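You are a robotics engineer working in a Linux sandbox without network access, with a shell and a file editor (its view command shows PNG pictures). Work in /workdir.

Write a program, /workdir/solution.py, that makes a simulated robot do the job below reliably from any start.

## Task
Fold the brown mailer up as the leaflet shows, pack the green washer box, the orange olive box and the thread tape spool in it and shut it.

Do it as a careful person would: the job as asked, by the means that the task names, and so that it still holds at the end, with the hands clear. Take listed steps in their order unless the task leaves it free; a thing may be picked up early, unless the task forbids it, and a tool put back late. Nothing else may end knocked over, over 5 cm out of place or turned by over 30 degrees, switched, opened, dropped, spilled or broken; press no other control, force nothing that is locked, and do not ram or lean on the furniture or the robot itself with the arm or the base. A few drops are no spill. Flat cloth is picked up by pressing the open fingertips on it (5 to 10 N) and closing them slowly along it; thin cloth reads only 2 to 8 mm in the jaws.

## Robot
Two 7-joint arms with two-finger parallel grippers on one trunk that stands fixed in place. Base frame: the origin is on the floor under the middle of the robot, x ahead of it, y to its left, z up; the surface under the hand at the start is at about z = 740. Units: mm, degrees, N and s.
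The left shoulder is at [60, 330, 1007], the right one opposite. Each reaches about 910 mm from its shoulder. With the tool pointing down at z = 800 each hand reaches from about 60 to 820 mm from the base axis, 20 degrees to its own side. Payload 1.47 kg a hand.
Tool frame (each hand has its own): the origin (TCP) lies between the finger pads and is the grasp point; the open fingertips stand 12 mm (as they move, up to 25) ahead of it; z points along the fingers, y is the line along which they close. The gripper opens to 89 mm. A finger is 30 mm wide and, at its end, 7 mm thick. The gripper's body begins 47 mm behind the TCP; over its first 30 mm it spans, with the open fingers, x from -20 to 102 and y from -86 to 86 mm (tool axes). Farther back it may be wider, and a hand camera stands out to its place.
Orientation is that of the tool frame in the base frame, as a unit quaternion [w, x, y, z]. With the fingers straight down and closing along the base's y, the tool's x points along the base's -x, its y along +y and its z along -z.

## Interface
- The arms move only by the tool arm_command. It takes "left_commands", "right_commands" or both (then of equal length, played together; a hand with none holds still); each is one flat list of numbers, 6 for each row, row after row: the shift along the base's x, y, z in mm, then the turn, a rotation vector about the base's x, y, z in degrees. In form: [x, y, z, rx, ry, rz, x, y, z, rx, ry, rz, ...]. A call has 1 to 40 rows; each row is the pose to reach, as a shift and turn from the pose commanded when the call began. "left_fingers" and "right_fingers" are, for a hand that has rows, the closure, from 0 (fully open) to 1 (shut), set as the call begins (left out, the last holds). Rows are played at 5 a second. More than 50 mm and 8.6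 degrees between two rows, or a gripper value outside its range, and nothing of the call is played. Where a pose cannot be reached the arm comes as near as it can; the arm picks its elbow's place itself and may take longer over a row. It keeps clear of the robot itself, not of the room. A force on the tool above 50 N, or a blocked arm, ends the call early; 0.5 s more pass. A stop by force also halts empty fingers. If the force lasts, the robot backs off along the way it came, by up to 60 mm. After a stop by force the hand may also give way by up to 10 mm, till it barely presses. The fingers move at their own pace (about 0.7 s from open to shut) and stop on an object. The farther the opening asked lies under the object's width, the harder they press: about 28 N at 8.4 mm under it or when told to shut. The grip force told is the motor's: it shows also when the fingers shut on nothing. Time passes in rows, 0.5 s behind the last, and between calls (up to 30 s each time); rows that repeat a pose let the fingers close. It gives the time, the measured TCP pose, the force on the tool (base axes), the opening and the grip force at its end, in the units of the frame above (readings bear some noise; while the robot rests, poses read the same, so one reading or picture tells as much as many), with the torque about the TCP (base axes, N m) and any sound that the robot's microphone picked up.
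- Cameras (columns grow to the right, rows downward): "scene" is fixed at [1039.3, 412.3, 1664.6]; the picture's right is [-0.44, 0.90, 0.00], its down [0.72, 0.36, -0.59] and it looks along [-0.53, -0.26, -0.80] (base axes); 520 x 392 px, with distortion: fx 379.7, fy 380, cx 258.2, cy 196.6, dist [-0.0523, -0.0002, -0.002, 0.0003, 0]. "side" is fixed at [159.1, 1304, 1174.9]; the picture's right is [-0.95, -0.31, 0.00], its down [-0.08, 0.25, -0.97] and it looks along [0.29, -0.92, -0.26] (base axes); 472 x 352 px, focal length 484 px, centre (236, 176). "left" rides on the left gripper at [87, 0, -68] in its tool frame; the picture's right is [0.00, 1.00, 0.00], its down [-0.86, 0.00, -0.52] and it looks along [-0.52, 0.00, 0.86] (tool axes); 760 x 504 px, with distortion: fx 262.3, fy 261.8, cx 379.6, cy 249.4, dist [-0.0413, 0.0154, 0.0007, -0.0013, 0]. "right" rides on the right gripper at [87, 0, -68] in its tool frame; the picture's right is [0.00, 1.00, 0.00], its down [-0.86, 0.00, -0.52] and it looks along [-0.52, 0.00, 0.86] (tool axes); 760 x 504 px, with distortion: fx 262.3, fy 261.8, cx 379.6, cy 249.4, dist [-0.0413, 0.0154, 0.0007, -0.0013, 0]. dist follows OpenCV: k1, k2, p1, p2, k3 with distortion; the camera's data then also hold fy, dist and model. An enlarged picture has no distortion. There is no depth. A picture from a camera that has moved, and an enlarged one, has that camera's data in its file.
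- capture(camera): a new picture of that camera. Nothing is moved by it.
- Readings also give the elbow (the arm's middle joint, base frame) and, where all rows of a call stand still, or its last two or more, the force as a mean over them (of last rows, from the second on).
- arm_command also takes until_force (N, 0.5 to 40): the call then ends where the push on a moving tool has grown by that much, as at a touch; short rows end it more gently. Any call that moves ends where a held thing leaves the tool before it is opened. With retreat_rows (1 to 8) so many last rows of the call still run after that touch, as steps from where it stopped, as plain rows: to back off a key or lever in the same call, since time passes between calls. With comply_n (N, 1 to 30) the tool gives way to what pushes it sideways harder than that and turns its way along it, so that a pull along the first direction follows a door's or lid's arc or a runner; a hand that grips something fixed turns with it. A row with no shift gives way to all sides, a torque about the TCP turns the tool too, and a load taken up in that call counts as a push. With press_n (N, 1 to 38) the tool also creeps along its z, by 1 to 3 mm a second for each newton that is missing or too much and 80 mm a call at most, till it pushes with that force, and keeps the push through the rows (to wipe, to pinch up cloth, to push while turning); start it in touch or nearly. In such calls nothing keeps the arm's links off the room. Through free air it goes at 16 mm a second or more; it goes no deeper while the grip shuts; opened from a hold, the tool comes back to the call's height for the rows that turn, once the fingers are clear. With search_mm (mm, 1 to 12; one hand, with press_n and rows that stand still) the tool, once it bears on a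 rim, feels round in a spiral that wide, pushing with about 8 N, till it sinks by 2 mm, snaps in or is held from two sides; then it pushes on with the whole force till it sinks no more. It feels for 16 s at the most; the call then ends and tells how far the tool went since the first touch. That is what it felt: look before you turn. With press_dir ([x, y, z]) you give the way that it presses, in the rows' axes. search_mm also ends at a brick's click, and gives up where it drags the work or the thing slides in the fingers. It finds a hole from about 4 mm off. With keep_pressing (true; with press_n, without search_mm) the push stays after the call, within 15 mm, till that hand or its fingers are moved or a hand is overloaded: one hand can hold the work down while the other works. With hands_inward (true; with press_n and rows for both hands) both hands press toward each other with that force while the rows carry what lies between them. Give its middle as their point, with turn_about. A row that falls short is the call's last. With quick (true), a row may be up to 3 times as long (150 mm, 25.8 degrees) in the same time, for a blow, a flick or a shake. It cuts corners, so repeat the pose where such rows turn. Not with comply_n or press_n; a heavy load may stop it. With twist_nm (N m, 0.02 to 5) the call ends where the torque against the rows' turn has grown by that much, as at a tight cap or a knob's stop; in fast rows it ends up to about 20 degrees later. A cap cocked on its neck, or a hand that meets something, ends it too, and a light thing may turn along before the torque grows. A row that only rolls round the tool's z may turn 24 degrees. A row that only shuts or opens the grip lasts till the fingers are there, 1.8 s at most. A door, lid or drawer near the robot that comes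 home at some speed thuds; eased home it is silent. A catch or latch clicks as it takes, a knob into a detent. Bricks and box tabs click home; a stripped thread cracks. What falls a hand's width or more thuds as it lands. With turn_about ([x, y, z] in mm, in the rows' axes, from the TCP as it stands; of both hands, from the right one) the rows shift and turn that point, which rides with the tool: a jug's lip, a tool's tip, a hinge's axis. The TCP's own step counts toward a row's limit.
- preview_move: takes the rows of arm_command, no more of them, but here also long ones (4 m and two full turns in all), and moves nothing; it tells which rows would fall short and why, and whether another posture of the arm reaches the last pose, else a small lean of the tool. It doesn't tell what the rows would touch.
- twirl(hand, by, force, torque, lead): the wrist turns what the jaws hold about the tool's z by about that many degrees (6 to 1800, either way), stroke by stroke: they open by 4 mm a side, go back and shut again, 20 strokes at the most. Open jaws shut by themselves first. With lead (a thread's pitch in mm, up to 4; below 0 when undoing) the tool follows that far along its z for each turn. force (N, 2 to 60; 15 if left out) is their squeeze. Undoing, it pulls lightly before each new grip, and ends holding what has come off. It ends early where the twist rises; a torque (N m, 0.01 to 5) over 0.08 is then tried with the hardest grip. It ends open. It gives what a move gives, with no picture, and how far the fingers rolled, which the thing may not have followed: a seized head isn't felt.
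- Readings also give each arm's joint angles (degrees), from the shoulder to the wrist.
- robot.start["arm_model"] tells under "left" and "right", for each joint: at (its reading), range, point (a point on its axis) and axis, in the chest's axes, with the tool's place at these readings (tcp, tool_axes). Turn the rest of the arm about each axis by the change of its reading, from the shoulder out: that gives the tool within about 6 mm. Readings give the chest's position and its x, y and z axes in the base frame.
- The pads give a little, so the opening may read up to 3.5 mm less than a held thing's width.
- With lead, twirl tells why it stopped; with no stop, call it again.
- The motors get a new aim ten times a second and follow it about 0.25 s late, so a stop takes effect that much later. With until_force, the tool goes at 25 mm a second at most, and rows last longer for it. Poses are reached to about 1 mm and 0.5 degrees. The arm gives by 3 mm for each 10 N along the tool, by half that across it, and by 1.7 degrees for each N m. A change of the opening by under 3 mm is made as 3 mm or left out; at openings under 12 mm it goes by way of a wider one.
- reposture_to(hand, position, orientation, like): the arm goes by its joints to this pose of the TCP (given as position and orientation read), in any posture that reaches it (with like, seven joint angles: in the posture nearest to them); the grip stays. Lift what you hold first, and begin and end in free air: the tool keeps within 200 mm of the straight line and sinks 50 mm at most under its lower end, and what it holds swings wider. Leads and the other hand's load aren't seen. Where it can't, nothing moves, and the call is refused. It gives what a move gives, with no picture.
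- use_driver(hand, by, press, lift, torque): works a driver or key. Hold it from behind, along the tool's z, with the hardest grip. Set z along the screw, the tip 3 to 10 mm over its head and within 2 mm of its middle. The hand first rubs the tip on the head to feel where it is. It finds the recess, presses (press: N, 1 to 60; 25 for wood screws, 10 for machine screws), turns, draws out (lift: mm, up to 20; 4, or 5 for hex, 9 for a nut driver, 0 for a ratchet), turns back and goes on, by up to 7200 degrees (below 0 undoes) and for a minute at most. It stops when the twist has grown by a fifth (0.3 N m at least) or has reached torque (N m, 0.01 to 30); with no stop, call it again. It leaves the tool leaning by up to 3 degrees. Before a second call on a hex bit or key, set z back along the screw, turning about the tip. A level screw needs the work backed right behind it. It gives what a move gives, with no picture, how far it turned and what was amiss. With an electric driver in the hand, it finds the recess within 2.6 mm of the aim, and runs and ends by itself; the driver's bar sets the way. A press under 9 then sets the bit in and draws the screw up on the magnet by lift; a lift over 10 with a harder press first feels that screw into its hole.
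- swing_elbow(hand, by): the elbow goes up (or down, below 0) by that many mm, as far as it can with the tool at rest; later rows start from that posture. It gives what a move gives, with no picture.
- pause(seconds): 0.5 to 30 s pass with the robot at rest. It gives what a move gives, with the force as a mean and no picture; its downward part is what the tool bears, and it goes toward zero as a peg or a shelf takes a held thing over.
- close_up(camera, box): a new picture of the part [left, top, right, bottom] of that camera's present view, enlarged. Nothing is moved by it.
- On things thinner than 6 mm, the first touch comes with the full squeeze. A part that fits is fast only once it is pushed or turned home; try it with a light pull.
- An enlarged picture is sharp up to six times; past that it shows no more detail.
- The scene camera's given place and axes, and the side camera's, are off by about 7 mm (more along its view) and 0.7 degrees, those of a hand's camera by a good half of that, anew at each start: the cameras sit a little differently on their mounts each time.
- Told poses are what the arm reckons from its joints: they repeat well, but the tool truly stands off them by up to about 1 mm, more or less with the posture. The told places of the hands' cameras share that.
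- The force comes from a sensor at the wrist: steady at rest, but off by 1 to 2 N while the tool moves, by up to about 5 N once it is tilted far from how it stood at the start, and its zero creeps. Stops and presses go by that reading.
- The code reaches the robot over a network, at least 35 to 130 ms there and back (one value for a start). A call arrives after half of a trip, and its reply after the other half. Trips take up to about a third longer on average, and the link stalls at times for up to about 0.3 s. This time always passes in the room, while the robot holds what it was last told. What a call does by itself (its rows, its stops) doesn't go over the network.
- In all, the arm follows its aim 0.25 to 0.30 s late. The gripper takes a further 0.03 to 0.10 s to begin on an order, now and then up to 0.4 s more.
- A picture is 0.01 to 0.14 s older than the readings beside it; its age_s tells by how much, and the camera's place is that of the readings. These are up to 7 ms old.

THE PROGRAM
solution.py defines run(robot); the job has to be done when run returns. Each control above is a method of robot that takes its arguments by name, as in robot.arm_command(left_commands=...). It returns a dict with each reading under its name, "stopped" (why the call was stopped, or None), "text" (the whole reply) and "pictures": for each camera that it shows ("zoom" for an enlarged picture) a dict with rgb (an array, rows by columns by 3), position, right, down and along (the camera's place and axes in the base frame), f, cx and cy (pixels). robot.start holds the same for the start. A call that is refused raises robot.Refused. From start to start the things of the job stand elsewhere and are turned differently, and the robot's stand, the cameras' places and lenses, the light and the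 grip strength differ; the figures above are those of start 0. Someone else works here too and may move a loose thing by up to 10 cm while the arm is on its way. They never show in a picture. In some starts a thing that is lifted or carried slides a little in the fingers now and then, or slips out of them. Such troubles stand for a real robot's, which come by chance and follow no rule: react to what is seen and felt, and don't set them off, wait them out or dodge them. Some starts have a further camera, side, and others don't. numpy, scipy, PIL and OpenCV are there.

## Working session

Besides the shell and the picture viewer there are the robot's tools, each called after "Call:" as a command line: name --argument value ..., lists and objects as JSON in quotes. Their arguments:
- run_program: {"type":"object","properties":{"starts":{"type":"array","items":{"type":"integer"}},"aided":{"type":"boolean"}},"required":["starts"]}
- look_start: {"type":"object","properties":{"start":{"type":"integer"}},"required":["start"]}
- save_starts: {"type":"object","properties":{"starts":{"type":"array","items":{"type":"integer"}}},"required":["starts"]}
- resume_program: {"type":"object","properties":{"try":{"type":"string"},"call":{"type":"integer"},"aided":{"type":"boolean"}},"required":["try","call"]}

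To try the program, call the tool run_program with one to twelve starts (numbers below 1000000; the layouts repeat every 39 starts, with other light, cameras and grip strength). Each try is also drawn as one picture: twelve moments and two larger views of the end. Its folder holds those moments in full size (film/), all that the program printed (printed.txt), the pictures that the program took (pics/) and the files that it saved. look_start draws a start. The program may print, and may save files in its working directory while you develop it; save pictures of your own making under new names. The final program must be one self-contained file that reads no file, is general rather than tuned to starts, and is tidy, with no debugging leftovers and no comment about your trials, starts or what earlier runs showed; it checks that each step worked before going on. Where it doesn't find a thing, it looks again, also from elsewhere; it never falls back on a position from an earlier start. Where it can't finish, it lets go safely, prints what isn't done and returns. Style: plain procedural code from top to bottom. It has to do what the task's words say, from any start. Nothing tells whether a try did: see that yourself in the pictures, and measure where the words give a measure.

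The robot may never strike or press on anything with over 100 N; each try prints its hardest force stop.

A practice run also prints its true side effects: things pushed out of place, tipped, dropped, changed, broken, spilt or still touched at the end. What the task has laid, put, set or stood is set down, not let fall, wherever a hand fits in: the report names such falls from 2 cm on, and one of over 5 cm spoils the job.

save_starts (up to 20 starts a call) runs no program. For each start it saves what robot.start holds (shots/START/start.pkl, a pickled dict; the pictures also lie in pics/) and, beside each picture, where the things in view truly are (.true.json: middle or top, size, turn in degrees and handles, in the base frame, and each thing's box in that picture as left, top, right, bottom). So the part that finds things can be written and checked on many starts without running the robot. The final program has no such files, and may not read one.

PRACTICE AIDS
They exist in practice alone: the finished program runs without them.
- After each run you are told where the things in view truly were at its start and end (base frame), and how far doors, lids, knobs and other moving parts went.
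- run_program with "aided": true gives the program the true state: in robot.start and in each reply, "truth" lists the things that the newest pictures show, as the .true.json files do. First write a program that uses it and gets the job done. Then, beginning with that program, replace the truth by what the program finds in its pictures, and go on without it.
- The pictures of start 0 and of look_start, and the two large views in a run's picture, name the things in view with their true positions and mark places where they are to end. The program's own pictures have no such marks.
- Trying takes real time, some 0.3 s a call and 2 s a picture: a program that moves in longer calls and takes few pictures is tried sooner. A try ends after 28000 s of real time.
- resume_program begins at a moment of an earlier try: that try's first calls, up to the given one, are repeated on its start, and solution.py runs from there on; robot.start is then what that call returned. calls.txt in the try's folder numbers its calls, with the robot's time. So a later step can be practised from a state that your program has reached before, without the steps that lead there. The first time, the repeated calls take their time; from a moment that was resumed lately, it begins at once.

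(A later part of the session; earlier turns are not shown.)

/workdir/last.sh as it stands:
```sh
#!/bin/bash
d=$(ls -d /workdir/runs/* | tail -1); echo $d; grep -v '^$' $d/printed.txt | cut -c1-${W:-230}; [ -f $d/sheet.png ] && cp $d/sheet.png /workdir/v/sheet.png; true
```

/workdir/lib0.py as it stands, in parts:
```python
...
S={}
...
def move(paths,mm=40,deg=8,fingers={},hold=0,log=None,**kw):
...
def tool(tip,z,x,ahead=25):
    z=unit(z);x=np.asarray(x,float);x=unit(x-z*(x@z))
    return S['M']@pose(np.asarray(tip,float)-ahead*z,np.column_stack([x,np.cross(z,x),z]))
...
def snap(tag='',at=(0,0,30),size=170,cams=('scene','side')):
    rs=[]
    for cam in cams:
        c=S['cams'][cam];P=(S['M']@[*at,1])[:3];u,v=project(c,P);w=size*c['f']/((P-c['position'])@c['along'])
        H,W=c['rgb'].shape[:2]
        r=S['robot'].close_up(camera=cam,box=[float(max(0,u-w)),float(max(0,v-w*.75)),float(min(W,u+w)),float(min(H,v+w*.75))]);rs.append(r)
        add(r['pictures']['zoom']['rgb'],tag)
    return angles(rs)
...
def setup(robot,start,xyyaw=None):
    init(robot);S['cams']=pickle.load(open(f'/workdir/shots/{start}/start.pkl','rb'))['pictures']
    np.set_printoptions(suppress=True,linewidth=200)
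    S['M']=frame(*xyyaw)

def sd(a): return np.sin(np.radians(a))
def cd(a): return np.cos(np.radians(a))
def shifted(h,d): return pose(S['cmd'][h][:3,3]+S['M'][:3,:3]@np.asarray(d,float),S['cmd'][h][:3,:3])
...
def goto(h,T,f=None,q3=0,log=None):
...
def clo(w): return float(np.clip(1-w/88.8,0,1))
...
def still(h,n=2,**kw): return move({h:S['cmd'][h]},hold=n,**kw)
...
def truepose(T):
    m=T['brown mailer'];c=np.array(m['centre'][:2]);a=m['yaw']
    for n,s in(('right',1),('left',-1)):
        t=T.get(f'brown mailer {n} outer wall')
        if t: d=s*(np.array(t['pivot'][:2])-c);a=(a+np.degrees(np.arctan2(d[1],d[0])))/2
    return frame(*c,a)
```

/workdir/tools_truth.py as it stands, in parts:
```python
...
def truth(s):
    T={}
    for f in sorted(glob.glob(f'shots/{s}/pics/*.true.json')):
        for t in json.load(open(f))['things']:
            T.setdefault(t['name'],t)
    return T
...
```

```bash
cd /workdir; ./last.sh
```

```text
/workdir/runs/013_start16
held t=21.2 | l tip [ 0.2 19.9 -9.7] err [1.3 1.5 4.5] 0.2d F [-0.  -0.5  7.7] op 89.2
dragged t=24.1 | l tip [-1.  21.6 -9.8] err [0.1 3.2 4.4] 0.4d F [-0.1  2.4  5.2] op 89.2
   ANG  [([425.0, 0.0, 741.0], -83.0, 0)]
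held t=34.9 | l tip [-0.1  1.  -4.7] err [ 5.2  4.9 13.5] 1.2d F [-0.  -1.1 23.9] op 89.2
edge t=37.9 | r tip [ 35.2 -89.4  -2. ] err [ 0.2 -0.2 -0.3] 0.2d F [-0.4 -0.2  0.4] op 60.0
   ANG  [([425.0, 0.0, 741.0], -83.0, 0)]
arc5 t=40.2 | r tip [ 35.3 -89.3   4. ] err [ 0.3 -0.3 -0.3] 0.2d F [ 0.3 -2.2 -0.6] op 60.4
   ANG frwa=4 [([425.0, 0.0, 741.0], -83.0, 0)]
arc10 t=42.7 | r tip [ 35.1 -88.9   9.1] err [ 0.2 -0.6 -1.1] 0.2d F [ 0.4 -1.9 -0.9] op 60.4
   ANG frwa=8 [([425.0, 0.0, 741.0], -83.0, 0)]
arc20 t=45.5 | r tip [ 34.9 -86.6  21.2] err [-0.  -1.1 -0.5] 0.2d F [-0.4 -3.2 -2.6] op 60.4
   ANG frwa=18 [([425.0, 0.0, 741.0], -83.0, 0)]
arc30 t=48.2 | r tip [ 34.8 -82.4  32. ] err [-0.1 -1.6 -0.5] 0.2d F [ 0.2 -4.1 -1.7] op 60.8
   ANG frwa=28 [([425.0, 0.0, 741.0], -83.0, 0)]
arc45 t=51.0 | r tip [ 34.9 -72.1  46.3] err [-0.1 -1.7 -0.6] 0.3d F [ 0.5 -5.3  0.6] op 60.8
   ANG frwa=42 [([426.0, 0.0, 741.0], -83.0, 0)]
arc45 t=54.2 | r tip [ 34.9 -71.8  46.4] err [-0.  -1.4 -0.5] 0.3d F [ 0.3 -5.   0.5] op 60.8
   ANG frwa=42 [([426.0, 0.0, 741.0], -83.0, 0)]
back5 t=57.7 | r tip [ 35.1 -89.4   4.3] err [ 0.1 -0.4  0. ] 0.2d F [-0.1 -0.2  0.7] op 60.0
   ANG frwa=22 [([426.0, 0.0, 741.0], -83.0, 0)]
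arc60 t=61.2 | r tip [ 35.2 -58.6  57.3] err [ 0.3 -2.1 -0.7] 0.2d F [-0.5 -3.5 -0.7] op 60.4
   ANG frwa=57 [([426.0, 0.0, 741.0], -83.0, 0)]
back20 t=64.7 | r tip [ 35.2 -85.8  21.7] err [ 0.2 -0.3  0. ] 0.2d F [-0.2 -0.3  0.3] op 60.0
   ANG frwa=28 [([426.0, 0.0, 741.0], -83.0, 0)]
arc75 t=68.6 | r tip [ 35.4 -42.4  55.5] err [ 0.5 -0.7 -0.6] 0.3d F [ 0.1 -2.3 -1.9] op 60.4
   ANG frwa=73 [([426.0, 0.0, 741.0], -83.0, 0)]
back30 t=72.5 | r tip [ 34.7 -81.1  32.5] err [-0.3 -0.3 -0. ] 0.2d F [-0.  -0.2  0.6] op 60.0
   ANG frwa=38 [([426.0, 0.0, 741.0], -83.0, 0)]
arc90 t=76.6 | r tip [ 34.6 -28.4  55.7] err [-0.3 -3.2 -0.2] 0.4d F [  2.5 -10.7   4. ] op 60.0
   ANG frwa=87 [([427.0, 0.0, 741.0], -83.0, 0)]
back40 t=81.3 | r tip [ 36.2 -74.5  41.6] err [ 1.1 -0.4 -0.8] 0.1d F [-0.2 -0.3  0.5] op 60.0
   ANG frwa=46 [([427.0, 0.0, 741.0], -83.0, 0)]
arc100 t=85.5 | r tip [ 32.  -19.5  54.8] err [-2.7 -6.5 -0.3] 1.2d F [  2.4 -18.5   8.7] op 59.5
   ANG frwa=92 Rouwa=1 [([431.0, 2.0, 741.0], -82.0, 0)]
back50 t=90.0 | r tip [ 35.1 -65.8  50.9] err [ 0.2  0.1 -0.1] 0.2d F [-0.1 -0.1  0.4] op 60.0
   ANG frwa=51 Rouwa=1 [([431.0, 2.0, 741.0], -82.0, 0)]
   ANG frwa=51 Rouwa=0 [([430.0, 1.0, 741.0], -82.0, 0)]
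```

```bash
cd /workdir; ls; cat lib0.py; cat e2.py; cat last.sh mk.sh
```

```text
__pycache__
e1.py
e2.py
e3.py
k1.py
kin.py
last.sh
lib0.py
mk.sh
pics
r1.py
r2.py
runs
shots
solution.py
start0
tools_truth.py
v
import numpy as np, cv2, pickle
from PIL import Image
from scipy.spatial.transform import Rotation as Rot
S={}
HANDS=('left','right')
def pose(p,R):
    T=np.eye(4);T[:3,:3]=R;T[:3,3]=p;return T
def rot(v): return Rot.from_rotvec(np.asarray(v,float),degrees=True).as_matrix()
def rv(R): return Rot.from_matrix(R).as_rotvec(degrees=True)
def unit(v):
    v=np.asarray(v,float);return v/np.linalg.norm(v)
def read(r,h):
    q=r[h+'_orientation'];return pose(r[h+'_position'],Rot.from_quat([q[1],q[2],q[3],q[0]]).as_matrix())
def init(robot):
    S['robot']=robot;S['r']=robot.start;S['n']=0
    S['cmd']={h:read(robot.start,h) for h in HANDS}
    S['sheet']=[]
def between(A,B,t):
    return pose(A[:3,3]+(B[:3,3]-A[:3,3])*t,rot(rv(B[:3,:3]@A[:3,:3].T)*t)@A[:3,:3])
def steps(A,B,mm,deg):
    return max(np.linalg.norm(B[:3,3]-A[:3,3])/mm,np.linalg.norm(rv(B[:3,:3]@A[:3,:3].T))/deg)
def move(paths,mm=40,deg=8,fingers={},hold=0,log=None,**kw):
    paths={h:([p] if isinstance(p,np.ndarray) else list(p)) for h,p in paths.items()}
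    n=max(len(p) for p in paths.values())
    for h in paths: paths[h]=[S['cmd'][h]]+paths[h]+[paths[h][-1]]*(n-len(paths[h]))
    rows={h:[] for h in paths}
    for i in range(n):
        k=max(1,int(np.ceil(max(steps(p[i],p[i+1],mm,deg) for p in paths.values())-1e-6)))
        for h,p in paths.items(): rows[h]+=[between(p[i],p[i+1],(j+1)/k) for j in range(k)]
    for h in rows: rows[h]+=[rows[h][-1]]*hold
    N=len(rows[h]);i=0
    while i<N:
        j=min(N,i+40)
        for h in rows:
            for k in range(i,j):
                if np.linalg.norm(rv(rows[h][k][:3,:3]@S['cmd'][h][:3,:3].T))>165: j=k;break
        a=dict(kw)
        for h in rows:
            C=S['cmd'][h]
            a[h+'_commands']=[round(float(x),3) for T in rows[h][i:j] for x in (*(T[:3,3]-C[:3,3]),*rv(T[:3,:3]@C[:3,:3].T))]
            if h in fingers and i==0: a[h+'_fingers']=float(fingers[h])
        r=S['robot'].arm_command(**a);S['r']=r
        extra=[l for l in r['text'].split('\n') if not l.startswith(('time','left_','right_','chest')) and 'joints allow' not in l and 'changed by as much' not in l]
        short_='out of reach' in r['text']
        for h in rows:
            S['cmd'][h]=read(r,h) if (r['stopped'] or short_ or 'press_n' in kw or 'comply_n' in kw) else rows[h][j-1]
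        if extra: print('   !!',extra)
        if r['stopped'] or short_: break
        i=j
    if log is not None: show(log,list(rows))
    return r
def show(tag,hands=HANDS):
    r=S['r'];M=S.get('M',np.eye(4));Mi=np.linalg.inv(M);s=f"{tag} t={r['time']}"
    for h in hands:
        T=read(r,h);tip=(Mi@T@[0,0,25,1])[:3];F=Mi[:3,:3]@np.array(r.get(h+'_mean force',r[h+'_wrist_force']))
        s+=f" | {h[0]} tip {np.round(tip,1)} err {np.round(Mi[:3,:3]@(T[:3,3]-S['cmd'][h][:3,3]),1)} {np.linalg.norm(rv(T[:3,:3]@S['cmd'][h][:3,:3].T)):.1f}d F {np.round(F,1)} op {r[h+'_opening']}"
    print(s)
def tool(tip,z,x,ahead=25):
    z=unit(z);x=np.asarray(x,float);x=unit(x-z*(x@z))
    return S['M']@pose(np.asarray(tip,float)-ahead*z,np.column_stack([x,np.cross(z,x),z]))
def project(c,P):
    P=np.asarray(P,float)-c['position'];d=P@c['along'];x=P@c['right']/d;y=P@c['down']/d
    if 'dist' in c:
        k1,k2,p1,p2,k3=c['dist'];r2=x*x+y*y;g=1+k1*r2+k2*r2**2+k3*r2**3
        x,y=x*g+2*p1*x*y+p2*(r2+2*x*x),y*g+p1*(r2+2*y*y)+2*p2*x*y
    return np.stack([c['cx']+c['f']*x,c['cy']+c.get('fy',c['f'])*y],-1)
def short(n):
    return ''.join(w[0].upper() if w in('left','right') else w[:2] for w in n.split()[2:])
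def angles(rs):
    T={}
    for r in rs:
        for t in r.get('truth',[]): T[t['name']]=t
    print('   ANG',' '.join(f"{short(n)}={t['now']:.0f}" for n,t in sorted(T.items()) if abs(t.get('now',0))>=.5),[(t['centre'],t['yaw'],t['tilt']) for n,t in T.items() if n=='brown mailer'])
    return T
def snap(tag='',at=(0,0,30),size=170,cams=('scene','side')):
    rs=[]
    for cam in cams:
        c=S['cams'][cam];P=(S['M']@[*at,1])[:3];u,v=project(c,P);w=size*c['f']/((P-c['position'])@c['along'])
        H,W=c['rgb'].shape[:2]
        r=S['robot'].close_up(camera=cam,box=[float(max(0,u-w)),float(max(0,v-w*.75)),float(min(W,u+w)),float(min(H,v+w*.75))]);rs.append(r)
        add(r['pictures']['zoom']['rgb'],tag)
    return angles(rs)
def add(im,tag):
    im=cv2.resize(np.ascontiguousarray(im),(480,360),interpolation=cv2.INTER_AREA);cv2.putText(im,tag,(4,16),0,.55,(255,255,0),1);S['sheet'].append(im)
    L=S['sheet'];c=min(4,len(L));L=L+[L[0]*0]*(-len(L)%c)
    Image.fromarray(np.vstack([np.hstack(L[i:i+c]) for i in range(0,len(L),c)])).save('sheet.png')
def hsnap(h,tag=''):
    r=S['robot'].capture(camera=h);add(r['pictures'][h]['rgb'],tag);print('hsnap',tag);return angles([r])
def frame(x,y,yaw): return pose([x,y,740],rot([0,0,yaw]))
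def setup(robot,start,xyyaw=None):
    init(robot);S['cams']=pickle.load(open(f'/workdir/shots/{start}/start.pkl','rb'))['pictures']
    np.set_printoptions(suppress=True,linewidth=200)
    S['M']=frame(*xyyaw)

def sd(a): return np.sin(np.radians(a))
def cd(a): return np.cos(np.radians(a))
def shifted(h,d): return pose(S['cmd'][h][:3,3]+S['M'][:3,:3]@np.asarray(d,float),S['cmd'][h][:3,:3])
def tipM(h): return (np.linalg.inv(S['M'])@read(S['r'],h)@[0,0,25,1])[:3]
def roll_path(A,B,extra):
    za,zb=A[:3,2],B[:3,2];ax=np.cross(za,zb);n=np.linalg.norm(ax)
    sw=ax/n*np.degrees(np.arctan2(n,za@zb)) if n>1e-6 else np.zeros(3)
    Q=(rot(sw)@A[:3,:3]).T@B[:3,:3];tw=np.degrees(np.arctan2(Q[1,0],Q[0,0]))
    if extra: tw-=360*np.sign(tw)
    k=max(1,int(np.ceil((abs(tw)+np.linalg.norm(sw))/30)))
    return [pose(A[:3,3]+(B[:3,3]-A[:3,3])*t,rot(sw*t)@A[:3,:3]@rot([0,0,tw*t])) for t in np.arange(1,k+1)/k]
def preview(h,path):
    C=S['cmd'][h]
    r=S['robot'].preview_move(**{h+'_commands':[round(float(x),3) for T in path for x in (*(T[:3,3]-C[:3,3]),*rv(T[:3,:3]@C[:3,:3].T))]})
    return r['text']
def go(h,T,f=None,**kw):
    fg={} if f is None else {h:f}
    txt=[]
    for extra in(0,1):
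        p=roll_path(S['cmd'][h],T,extra);t=preview(h,p);txt.append(t)
        if 'short' not in t: break
    else:
        print('   GO FAILS',h,txt);p=roll_path(S['cmd'][h],T,0)
    if S.get('pv',0)<1: S['pv']=1;print(txt)
    return move({h:p},fingers=fg,**kw)
LINKS=np.array([[0,0,0],[0,0,0],[0,0,293],[52.5,0,0],[-77.5,0,342.5],[0,0,0],[-76,0,97],[0,0,150.]])
LIM=np.array([[-175,175],[-116,118],[-175,175],[-3,181],[-175,175],[-95,178],[-175,175]])
def fk(h,q):
    s=1 if h=='right' else -1
    p=np.array([60,-330.*s,1007]);R=np.eye(3);A=[];P=[]
    for i in range(7):
        p=p+R@LINKS[i];a=np.array([0,1.,0]) if i%2 else np.array([0,0,1.*s])
        A.append(R@a);P.append(p);R=R@cv2.Rodrigues(a*np.radians(q[i]))[0]
    return pose(p+R@LINKS[7],R*[-1,-1,1]),np.array(A),np.array(P)
def ik(h,T,q3=0,q0=None):
    best=None
    for seed in([q0] if q0 is not None else [[35,15,q3,100,0,65,j] for j in(0,120,-120)]):
        q=np.array(seed,float);q[2]=q3
        for it in range(60):
            G,A,P=fk(h,q);e=np.r_[(T[:3,3]-G[:3,3])/300,np.radians(rv(T[:3,:3]@G[:3,:3].T))]
            if np.linalg.norm(e)<1e-4: break
            J=np.hstack([np.cross(A,G[:3,3]-P)/300,A]).T;J[:,2]=0
            d=np.degrees(J.T@np.linalg.solve(J@J.T+1e-3*np.eye(6),e));q+=d*min(1,25/np.abs(d).max())
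        q[[0,4,6]]=(q[[0,4,6]]+180)%360-180
        m=min((q-LIM[:,0]).min(),(LIM[:,1]-q).min())-1000*np.linalg.norm(e)
        if best is None or m>best[1]: best=(q,m)
        if m>10: break
    return best
def goto(h,T,f=None,q3=0,log=None):
    q,m=ik(h,T,q3)
    if m<10: print('   IK margin',h,np.round(q),round(m))
    x,y,z,w=Rot.from_matrix(T[:3,:3]).as_quat()
    r=S['robot'].reposture_to(hand=h,position=[float(v) for v in T[:3,3]],orientation=[float(v) for v in(w,x,y,z)],like=[float(v) for v in np.clip(q,LIM[:,0],LIM[:,1])])
    S['r']=r;S['cmd'][h]=T.copy()
    if r['stopped']: print('   !! reposture',r['stopped']);S['cmd'][h]=read(r,h)
    if log: show(log,[h]);print('   q',r[h+'_joint angles'],'want',np.round(q))
    if f is not None: move({h:T},fingers={h:f})
def ahead(w): return 12+55*(np.sqrt(1-(w/110-.15)**2)-.752)
def clo(w): return float(np.clip(1-w/88.8,0,1))
def force(h):
    r=S['r'];return S['M'][:3,:3].T@np.array(r.get(h+'_mean force',r[h+'_wrist_force']))
def still(h,n=2,**kw): return move({h:S['cmd'][h]},hold=n,**kw)
def press(h,N,depth=15,log=True):
    still(h);F0=force(h)
    move({h:shifted(h,[0,0,-depth])},mm=1.5,until_force=3)
    rad=S['cmd'][h][:3,3]-[60,330 if h=='left' else -330,0];rad[2]=0;rad=S['M'][:3,:3].T@unit(rad)
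    move({h:shifted(h,N*(-.12*rad+[0,0,-.44]))},mm=4,hold=2)
    for i in range(4):
        e=force(h)-F0-[0,0,N]
        if log: show(' press',[h])
        if np.linalg.norm(e[:2])<1.5 and abs(e[2])<N*.15: break
        move({h:shifted(h,e*[.25,.25,.4]+.12*e[2]*rad)},hold=2)
def drag(h,M2,n=10):
    M1=S['M'];C=S['cmd'][h];L=np.linalg.inv(M1)@C
    move({h:[between(M1,M2,t)@L for t in np.arange(1,n+1)/n]},mm=12,deg=4,hold=1);S['M']=M2
def truepose(T):
    m=T['brown mailer'];c=np.array(m['centre'][:2]);a=m['yaw']
    for n,s in(('right',1),('left',-1)):
        t=T.get(f'brown mailer {n} outer wall')
        if t: d=s*(np.array(t['pivot'][:2])-c);a=(a+np.degrees(np.arctan2(d[1],d[0])))/2
    return frame(*c,a)
def run(robot):
    setup(robot,16,(484,11,-81))
    D=[0,0,-1];F=[0,-1,0];X=[1,0,0];w=60
    goto('left',tool([-150,0,200],D,[0,1,0],12),f=0)
    goto('right',tool([150,-40,150],D,X),f=clo(w))
    move({'left':[tool([0,20,100],D,[0,1,0],12),tool([0,20,12],D,[0,1,0],12)]})
    press('left',8,log=False);show('held',['left'])
    drag('left',frame(400,0,-90));show('dragged',['left'])
    move({'left':shifted('left',[0,0,30])})
    S['M']=truepose(snap('dragged',size=260,cams=['side']))
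    def E(y,z,f):
        R=rot([f,0,0]);zt=R@D;c=R@[0,1,0]
        return tool(np.array([35,y,z])+c*w/2,zt,X,ahead(w)-15)
    zl=[0,-sd(20),-cd(20)]
    move({'left':[tool([0,5,40],zl,[0,1,0],12),tool([0,5,14],zl,[0,1,0],12)]})
    press('left',25,log=False);show('held',['left'])
    def sn(t): snap(t,at=(30,-90,35),size=100,cams=['side'])
    def arc(a,r=68.8,f=30): return E(-56.5-r*cd(a)-1.5*sd(a),1.2+r*sd(a)-1.5*cd(a),f)
    move({'right':[E(-140,60,30),E(-132,0,30),arc(0,68)]},hold=2,log='edge');sn('edge')
    for a0,a1 in((0,5),(5,10),(10,20),(20,30),(30,45)):
        move({'right':[arc(a,68) for a in np.linspace(a0,a1,4)]},hold=3,log=f'arc{a1}')
        sn(f'arc{a1}')
    a0=45
    def arc2(a): return arc(a,68,min(30,90-a) if a<80 else 10)
    for a1,back in((45,5),(60,20),(75,30),(90,40),(100,50)):
        move({'right':[arc2(a) for a in np.linspace(a0,a1,6)]},hold=3,log=f'arc{a1}')
        sn(f'arc{a1}')
        move({'right':[arc2(a) for a in np.linspace(a1,back,6)]},hold=3,log=f'back{back}');a0=back
        sn(f'back{back}')
    robot.pause(seconds=20)
    snap('rel',at=(55,-100,30),size=220,cams=['side'])
    print('\n'*3000)
#!/bin/bash
d=$(ls -d /workdir/runs/* | tail -1); echo $d; grep -v '^$' $d/printed.txt | cut -c1-${W:-230}; [ -f $d/sheet.png ] && cp $d/sheet.png /workdir/v/sheet.png; true
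#!/bin/bash
cat "$@" > /workdir/solution.py; python3 -m py_compile /workdir/solution.py
```

View /workdir/runs/013_start16/sheet.png

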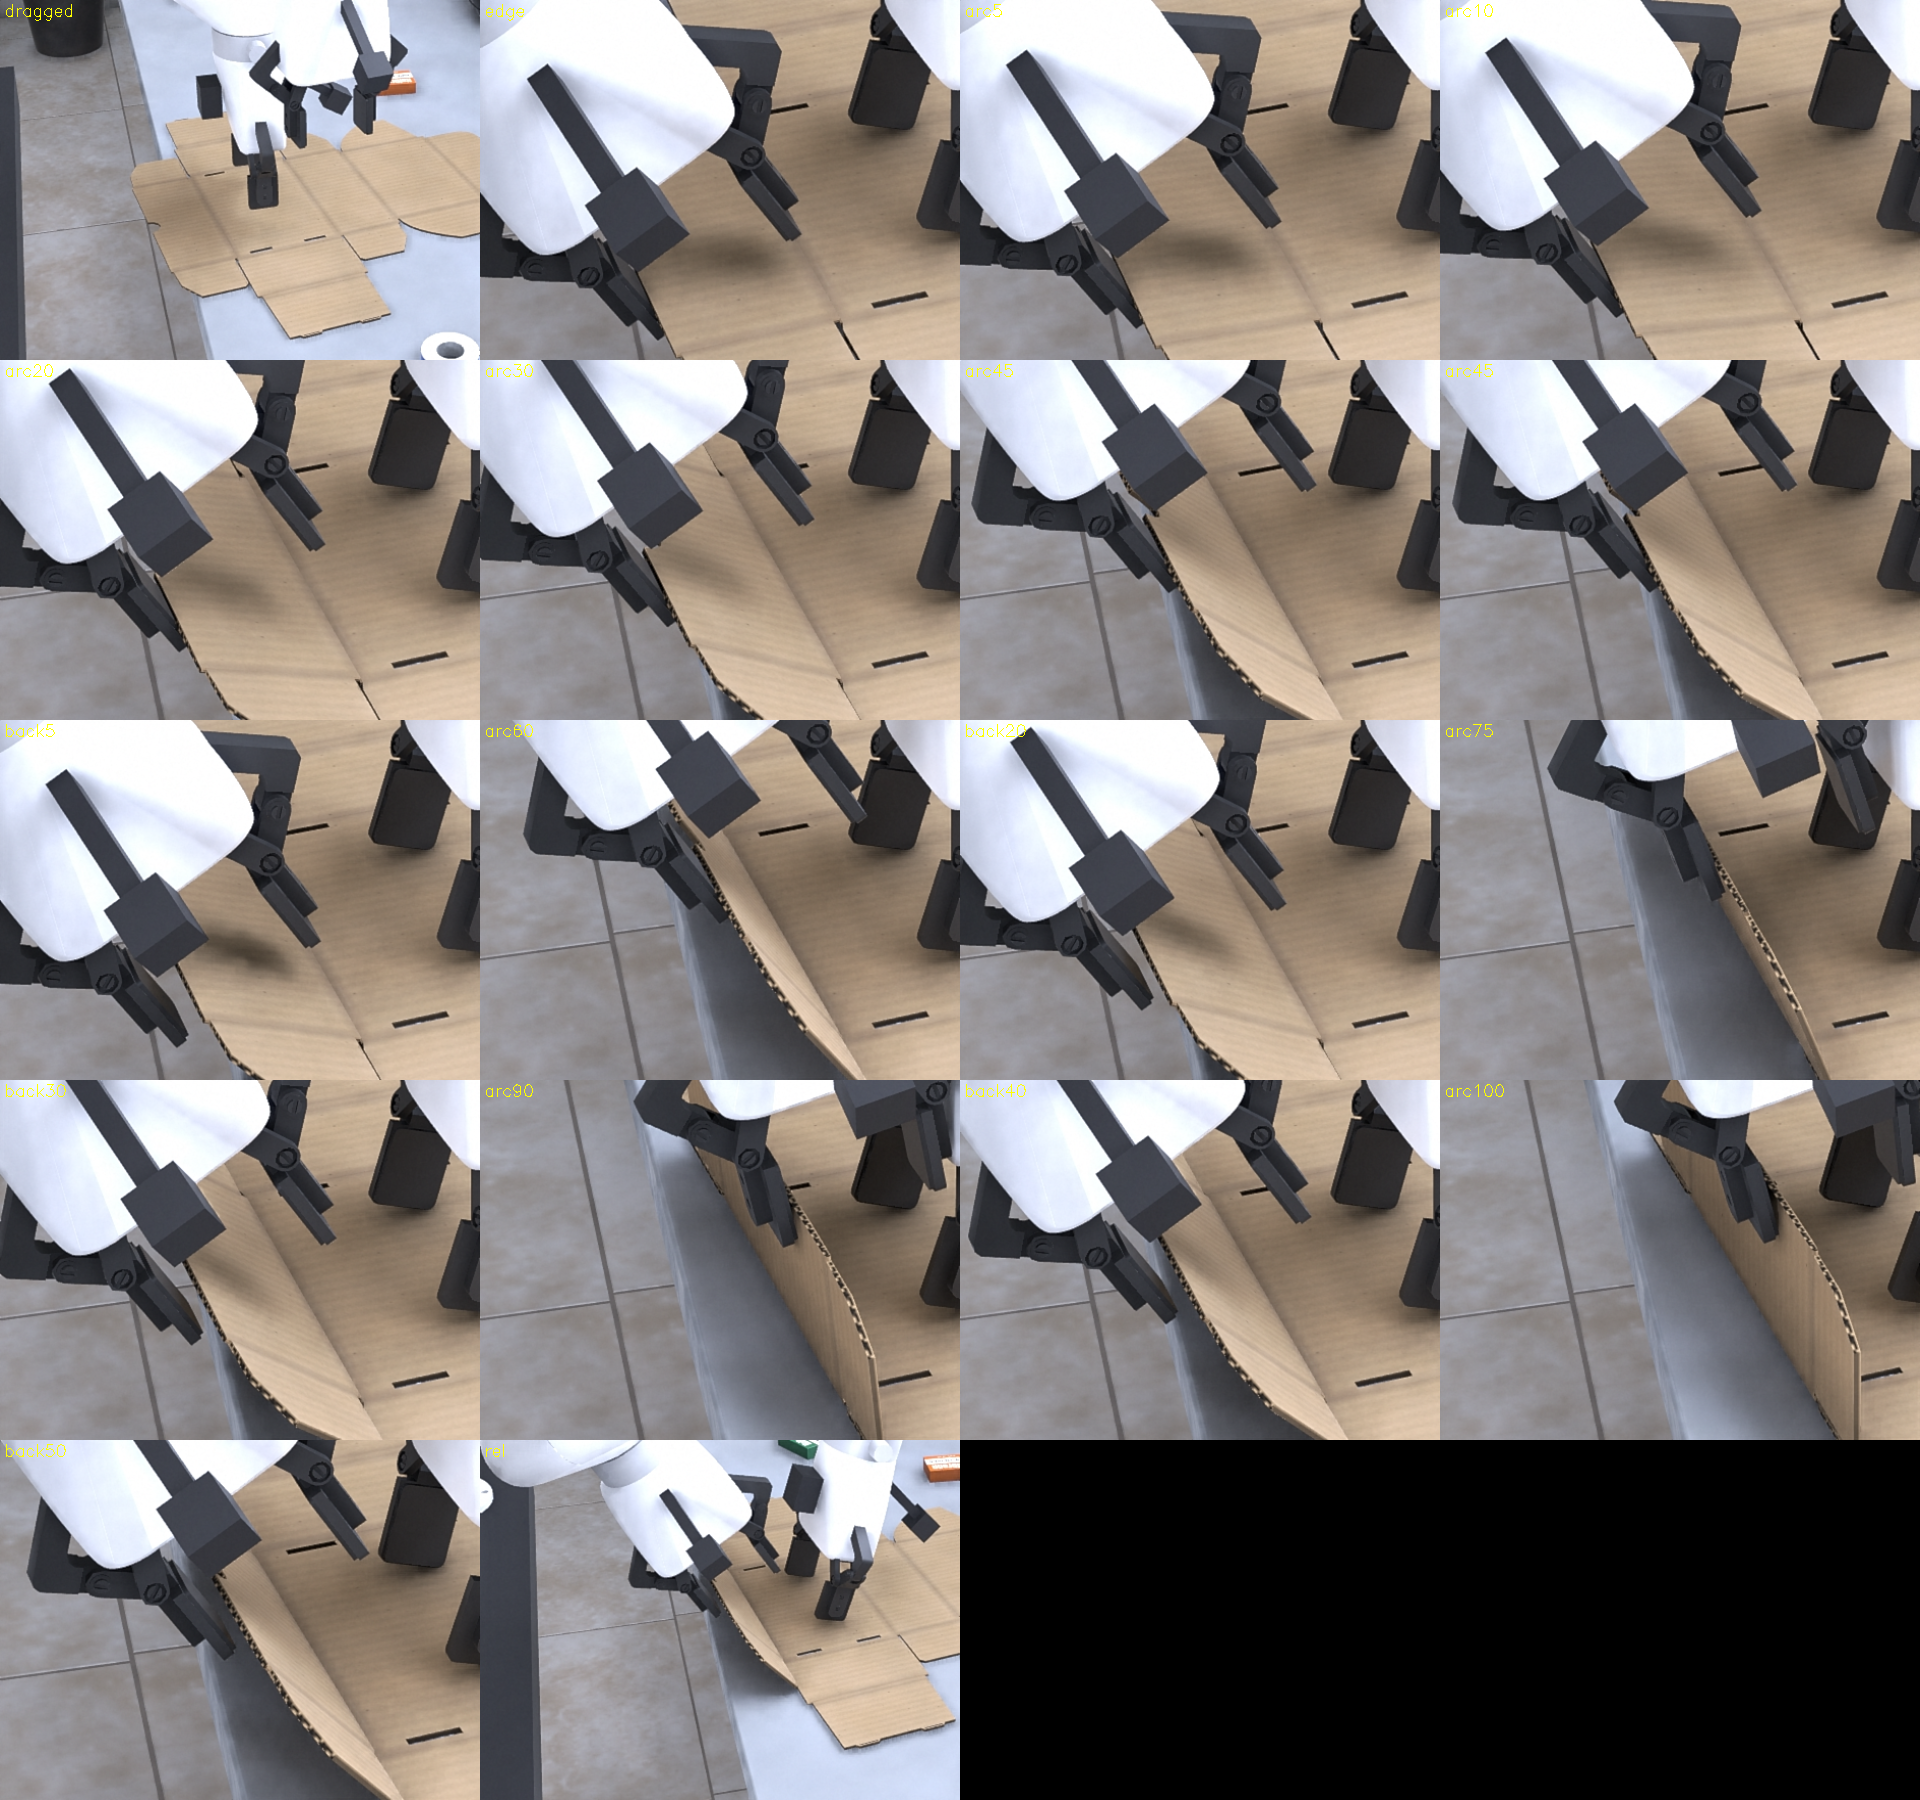

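```bash
cd /workdir; ls v runs runs/013_start16 start0/pics; ./last.sh | tail -50; cat tools_truth.py
```

```text
runs:
003_start4
004_start4
005_start16
006_start16
007_start16
008_start16
009_start16
010_start16
011_start16
012_start16
013_start16

runs/013_start16:
calls.txt
film
film.png
pics
printed.txt
sheet.png
solution.py

start0/pics:
000_left.json
000_left.png
000_right.json
000_right.png
000_scene.json
000_scene.png
000_side.json
000_side.png

v:
rect.png
rect2.png
scene0.png
scene1.png
scene2.png
scene3.png
sheet.png
t.png
tops.png
/workdir/runs/013_start16
held t=21.2 | l tip [ 0.2 19.9 -9.7] err [1.3 1.5 4.5] 0.2d F [-0.  -0.5  7.7] op 89.2
dragged t=24.1 | l tip [-1.  21.6 -9.8] err [0.1 3.2 4.4] 0.4d F [-0.1  2.4  5.2] op 89.2
   ANG  [([425.0, 0.0, 741.0], -83.0, 0)]
held t=34.9 | l tip [-0.1  1.  -4.7] err [ 5.2  4.9 13.5] 1.2d F [-0.  -1.1 23.9] op 89.2
edge t=37.9 | r tip [ 35.2 -89.4  -2. ] err [ 0.2 -0.2 -0.3] 0.2d F [-0.4 -0.2  0.4] op 60.0
   ANG  [([425.0, 0.0, 741.0], -83.0, 0)]
arc5 t=40.2 | r tip [ 35.3 -89.3   4. ] err [ 0.3 -0.3 -0.3] 0.2d F [ 0.3 -2.2 -0.6] op 60.4
   ANG frwa=4 [([425.0, 0.0, 741.0], -83.0, 0)]
arc10 t=42.7 | r tip [ 35.1 -88.9   9.1] err [ 0.2 -0.6 -1.1] 0.2d F [ 0.4 -1.9 -0.9] op 60.4
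   ANG frwa=8 [([425.0, 0.0, 741.0], -83.0, 0)]
arc20 t=45.5 | r tip [ 34.9 -86.6  21.2] err [-0.  -1.1 -0.5] 0.2d F [-0.4 -3.2 -2.6] op 60.4
   ANG frwa=18 [([425.0, 0.0, 741.0], -83.0, 0)]
arc30 t=48.2 | r tip [ 34.8 -82.4  32. ] err [-0.1 -1.6 -0.5] 0.2d F [ 0.2 -4.1 -1.7] op 60.8
   ANG frwa=28 [([425.0, 0.0, 741.0], -83.0, 0)]
arc45 t=51.0 | r tip [ 34.9 -72.1  46.3] err [-0.1 -1.7 -0.6] 0.3d F [ 0.5 -5.3  0.6] op 60.8
   ANG frwa=42 [([426.0, 0.0, 741.0], -83.0, 0)]
arc45 t=54.2 | r tip [ 34.9 -71.8  46.4] err [-0.  -1.4 -0.5] 0.3d F [ 0.3 -5.   0.5] op 60.8
   ANG frwa=42 [([426.0, 0.0, 741.0], -83.0, 0)]
back5 t=57.7 | r tip [ 35.1 -89.4   4.3] err [ 0.1 -0.4  0. ] 0.2d F [-0.1 -0.2  0.7] op 60.0
   ANG frwa=22 [([426.0, 0.0, 741.0], -83.0, 0)]
arc60 t=61.2 | r tip [ 35.2 -58.6  57.3] err [ 0.3 -2.1 -0.7] 0.2d F [-0.5 -3.5 -0.7] op 60.4
   ANG frwa=57 [([426.0, 0.0, 741.0], -83.0, 0)]
back20 t=64.7 | r tip [ 35.2 -85.8  21.7] err [ 0.2 -0.3  0. ] 0.2d F [-0.2 -0.3  0.3] op 60.0
   ANG frwa=28 [([426.0, 0.0, 741.0], -83.0, 0)]
arc75 t=68.6 | r tip [ 35.4 -42.4  55.5] err [ 0.5 -0.7 -0.6] 0.3d F [ 0.1 -2.3 -1.9] op 60.4
   ANG frwa=73 [([426.0, 0.0, 741.0], -83.0, 0)]
back30 t=72.5 | r tip [ 34.7 -81.1  32.5] err [-0.3 -0.3 -0. ] 0.2d F [-0.  -0.2  0.6] op 60.0
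   ANG frwa=38 [([426.0, 0.0, 741.0], -83.0, 0)]
arc90 t=76.6 | r tip [ 34.6 -28.4  55.7] err [-0.3 -3.2 -0.2] 0.4d F [  2.5 -10.7   4. ] op 60.0
   ANG frwa=87 [([427.0, 0.0, 741.0], -83.0, 0)]
back40 t=81.3 | r tip [ 36.2 -74.5  41.6] err [ 1.1 -0.4 -0.8] 0.1d F [-0.2 -0.3  0.5] op 60.0
   ANG frwa=46 [([427.0, 0.0, 741.0], -83.0, 0)]
arc100 t=85.5 | r tip [ 32.  -19.5  54.8] err [-2.7 -6.5 -0.3] 1.2d F [  2.4 -18.5   8.7] op 59.5
   ANG frwa=92 Rouwa=1 [([431.0, 2.0, 741.0], -82.0, 0)]
back50 t=90.0 | r tip [ 35.1 -65.8  50.9] err [ 0.2  0.1 -0.1] 0.2d F [-0.1 -0.1  0.4] op 60.0
   ANG frwa=51 Rouwa=1 [([431.0, 2.0, 741.0], -82.0, 0)]
   ANG frwa=51 Rouwa=0 [([430.0, 1.0, 741.0], -82.0, 0)]
import json,pickle,glob,numpy as np
def truth(s):
    T={}
    for f in sorted(glob.glob(f'shots/{s}/pics/*.true.json')):
        for t in json.load(open(f))['things']:
            T.setdefault(t['name'],t)
    return T
def start(s): return pickle.load(open(f'shots/{s}/start.pkl','rb'))
if __name__=='__main__':
    for s in range(40):
        T=truth(s);S=start(s)
        m=T.get('brown mailer')
        print(s,list(S['pictures']),m['centre'],m['size'],m['yaw'],T['brown mailer inside']['size'] if 'brown mailer inside' in T else None, 'L',S['left_position'],'R',S['right_position'],S['chest position'])
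        for n,t in T.items():
            if 'mailer' not in n: print('     ',n,t['centre'],t['size'],t['yaw'],t['tilt'])
```

View /workdir/start0/pics/000_scene.png

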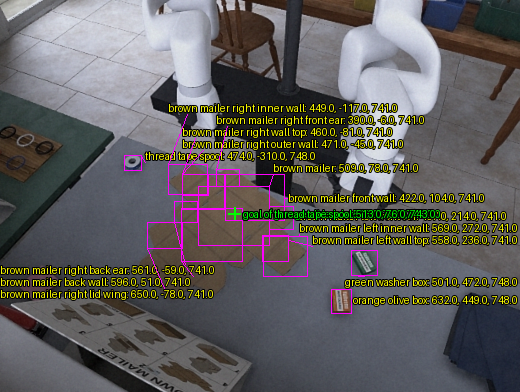

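```bash
cd /workdir; tail -5 runs/013_start16/calls.txt | cut -c1-200; python3 -c "
from tools_truth import *
T=truth(16)
for n,t in T.items(): print(t)
" | cut -c1-420 | head -8
cat > e4.py <<'E'
def run(robot):
    setup(robot,16,(430,1,-82))
    D=[0,0,-1];X=np.array([1.,0,0])
    move({'left':[shifted('left',[0,20,100]),shifted('left',[-220,40,180])],'right':[shifted('right',[0,-30,10]),shifted('right',[0,-40,80])]})
    T=snap('free',at=(0,-60,35),size=130,cams=['side']);S['M']=truepose(T)
    def ang(t):
        T=snap(t,at=(0,-50,35),size=130,cams=['side']);return T['brown mailer front wall']['now']
    def W(a,r,x=35):
        d=np.array([0,-cd(a),sd(a)]);return tool(np.array([x,-56.5,1.0])+r*d,-d,-X,0)
    a=T['brown mailer front wall']['now']
    goto('right',W(a,130),f=clo(30),log='pre')
    def tq(): print('      torque',np.round(S['M'][:3,:3].T@S['r']['right_wrist_torque'],3))
    for top,wait in((90,25),(115,0),(140,0)):
        move({'right':[W(a,60)]},mm=15)
        move({'right':[W(a,60)]},fingers={'right':1},hold=4,log='grip');tq()
        for b0,b1 in zip(np.linspace(a,top,5)[:-1],np.linspace(a,top,5)[1:]):
            move({'right':[W(b,60) for b in np.linspace(b0,b1,3)]},hold=2,log=f'at{b1:.0f}');tq()
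        ang(f'top{top}')
        if wait: robot.pause(seconds=wait);still('right',log='waited');tq()
        back=top*.6
        move({'right':[W(b,60) for b in np.linspace(top,back,8)]},hold=2,log=f'back{back}');tq()
        move({'right':[W(back,60)]},fingers={'right':clo(40)},hold=3)
        move({'right':[W(back,110)]})
        a=ang(f'rest{top}');S['M']=truepose(snap('s',cams=['scene']))
        move({'right':[W(a,110)]})
    print('\n'*3000)
E
./mk.sh lib0.py e4.py; wc -l runs/013_start16/calls.txt
```

```text
50 85.6 s close_up
51 90.0 s arm_command
52 90.0 s close_up
53 112.8 s pause
54 112.9 s close_up
{'name': 'brown mailer', 'centre': [484.0, 11.0, 741.0], 'size': [186.0, 113.0, 3.0], 'yaw': -81.0, 'tilt': 0, 'foot_top_z': [740.0, 743.0], 'box': [193, 160, 326, 244]}
{'name': 'green washer box', 'centre': [501.0, 378.0, 748.0], 'size': [62.0, 40.0, 16.0], 'yaw': 117.0, 'tilt': 0, 'foot_top_z': [740.0, 756.0], 'box': [461, 196, 506, 235]}
{'name': 'brown mailer inside', 'top': [488.0, 11.0, 743.0], 'size': [142.0, 86.0], 'yaw': -81.0}
{'name': 'orange olive box', 'centre': [654.0, 259.0, 748.0], 'size': [56.0, 42.0, 16.0], 'yaw': 175.0, 'tilt': 0, 'foot_top_z': [740.0, 756.0], 'box': [395, 274, 420, 302]}
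{'name': 'thread tape spool', 'centre': [534.0, -312.0, 748.0], 'size': [52.0, 52.0, 16.0], 'yaw': 70.0, 'tilt': 0, 'foot_top_z': [740.0, 756.0], 'box': [64, 220, 107, 250]}
{'name': 'brown mailer right front ear', 'centre': [414.0, -118.0, 741.0], 'handles': [[421.0, -136.0, 741.0]], 'moves': 'turns', 'axis': [-0.99, -0.16, 0.0], 'pivot': [408.0, -93.0, 741.0], 'now': -0.0, 'shut_open': [90.0, 0.0], 'box': [145, 138, 194, 185]}
{'name': 'brown mailer front wall', 'centre': [394.0, -4.0, 741.0], 'moves': 'turns', 'axis': [-0.16, 0.99, 0.0], 'pivot': [428.0, 1.0, 741.0], 'now': 0.0, 'shut_open': [90.0, 0.0], 'box': [170, 112, 304, 183]}
{'name': 'brown mailer right outer wall', 'centre': [505.0, -116.0, 741.0], 'moves': 'turns', 'axis': [-0.99, -0.16, 0.0], 'pivot': [499.0, -81.0, 741.0], 'now': -0.0, 'shut_open': [90.0, 0.0], 'box': [153, 181, 225, 250]}
54 runs/013_start16/calls.txt
```

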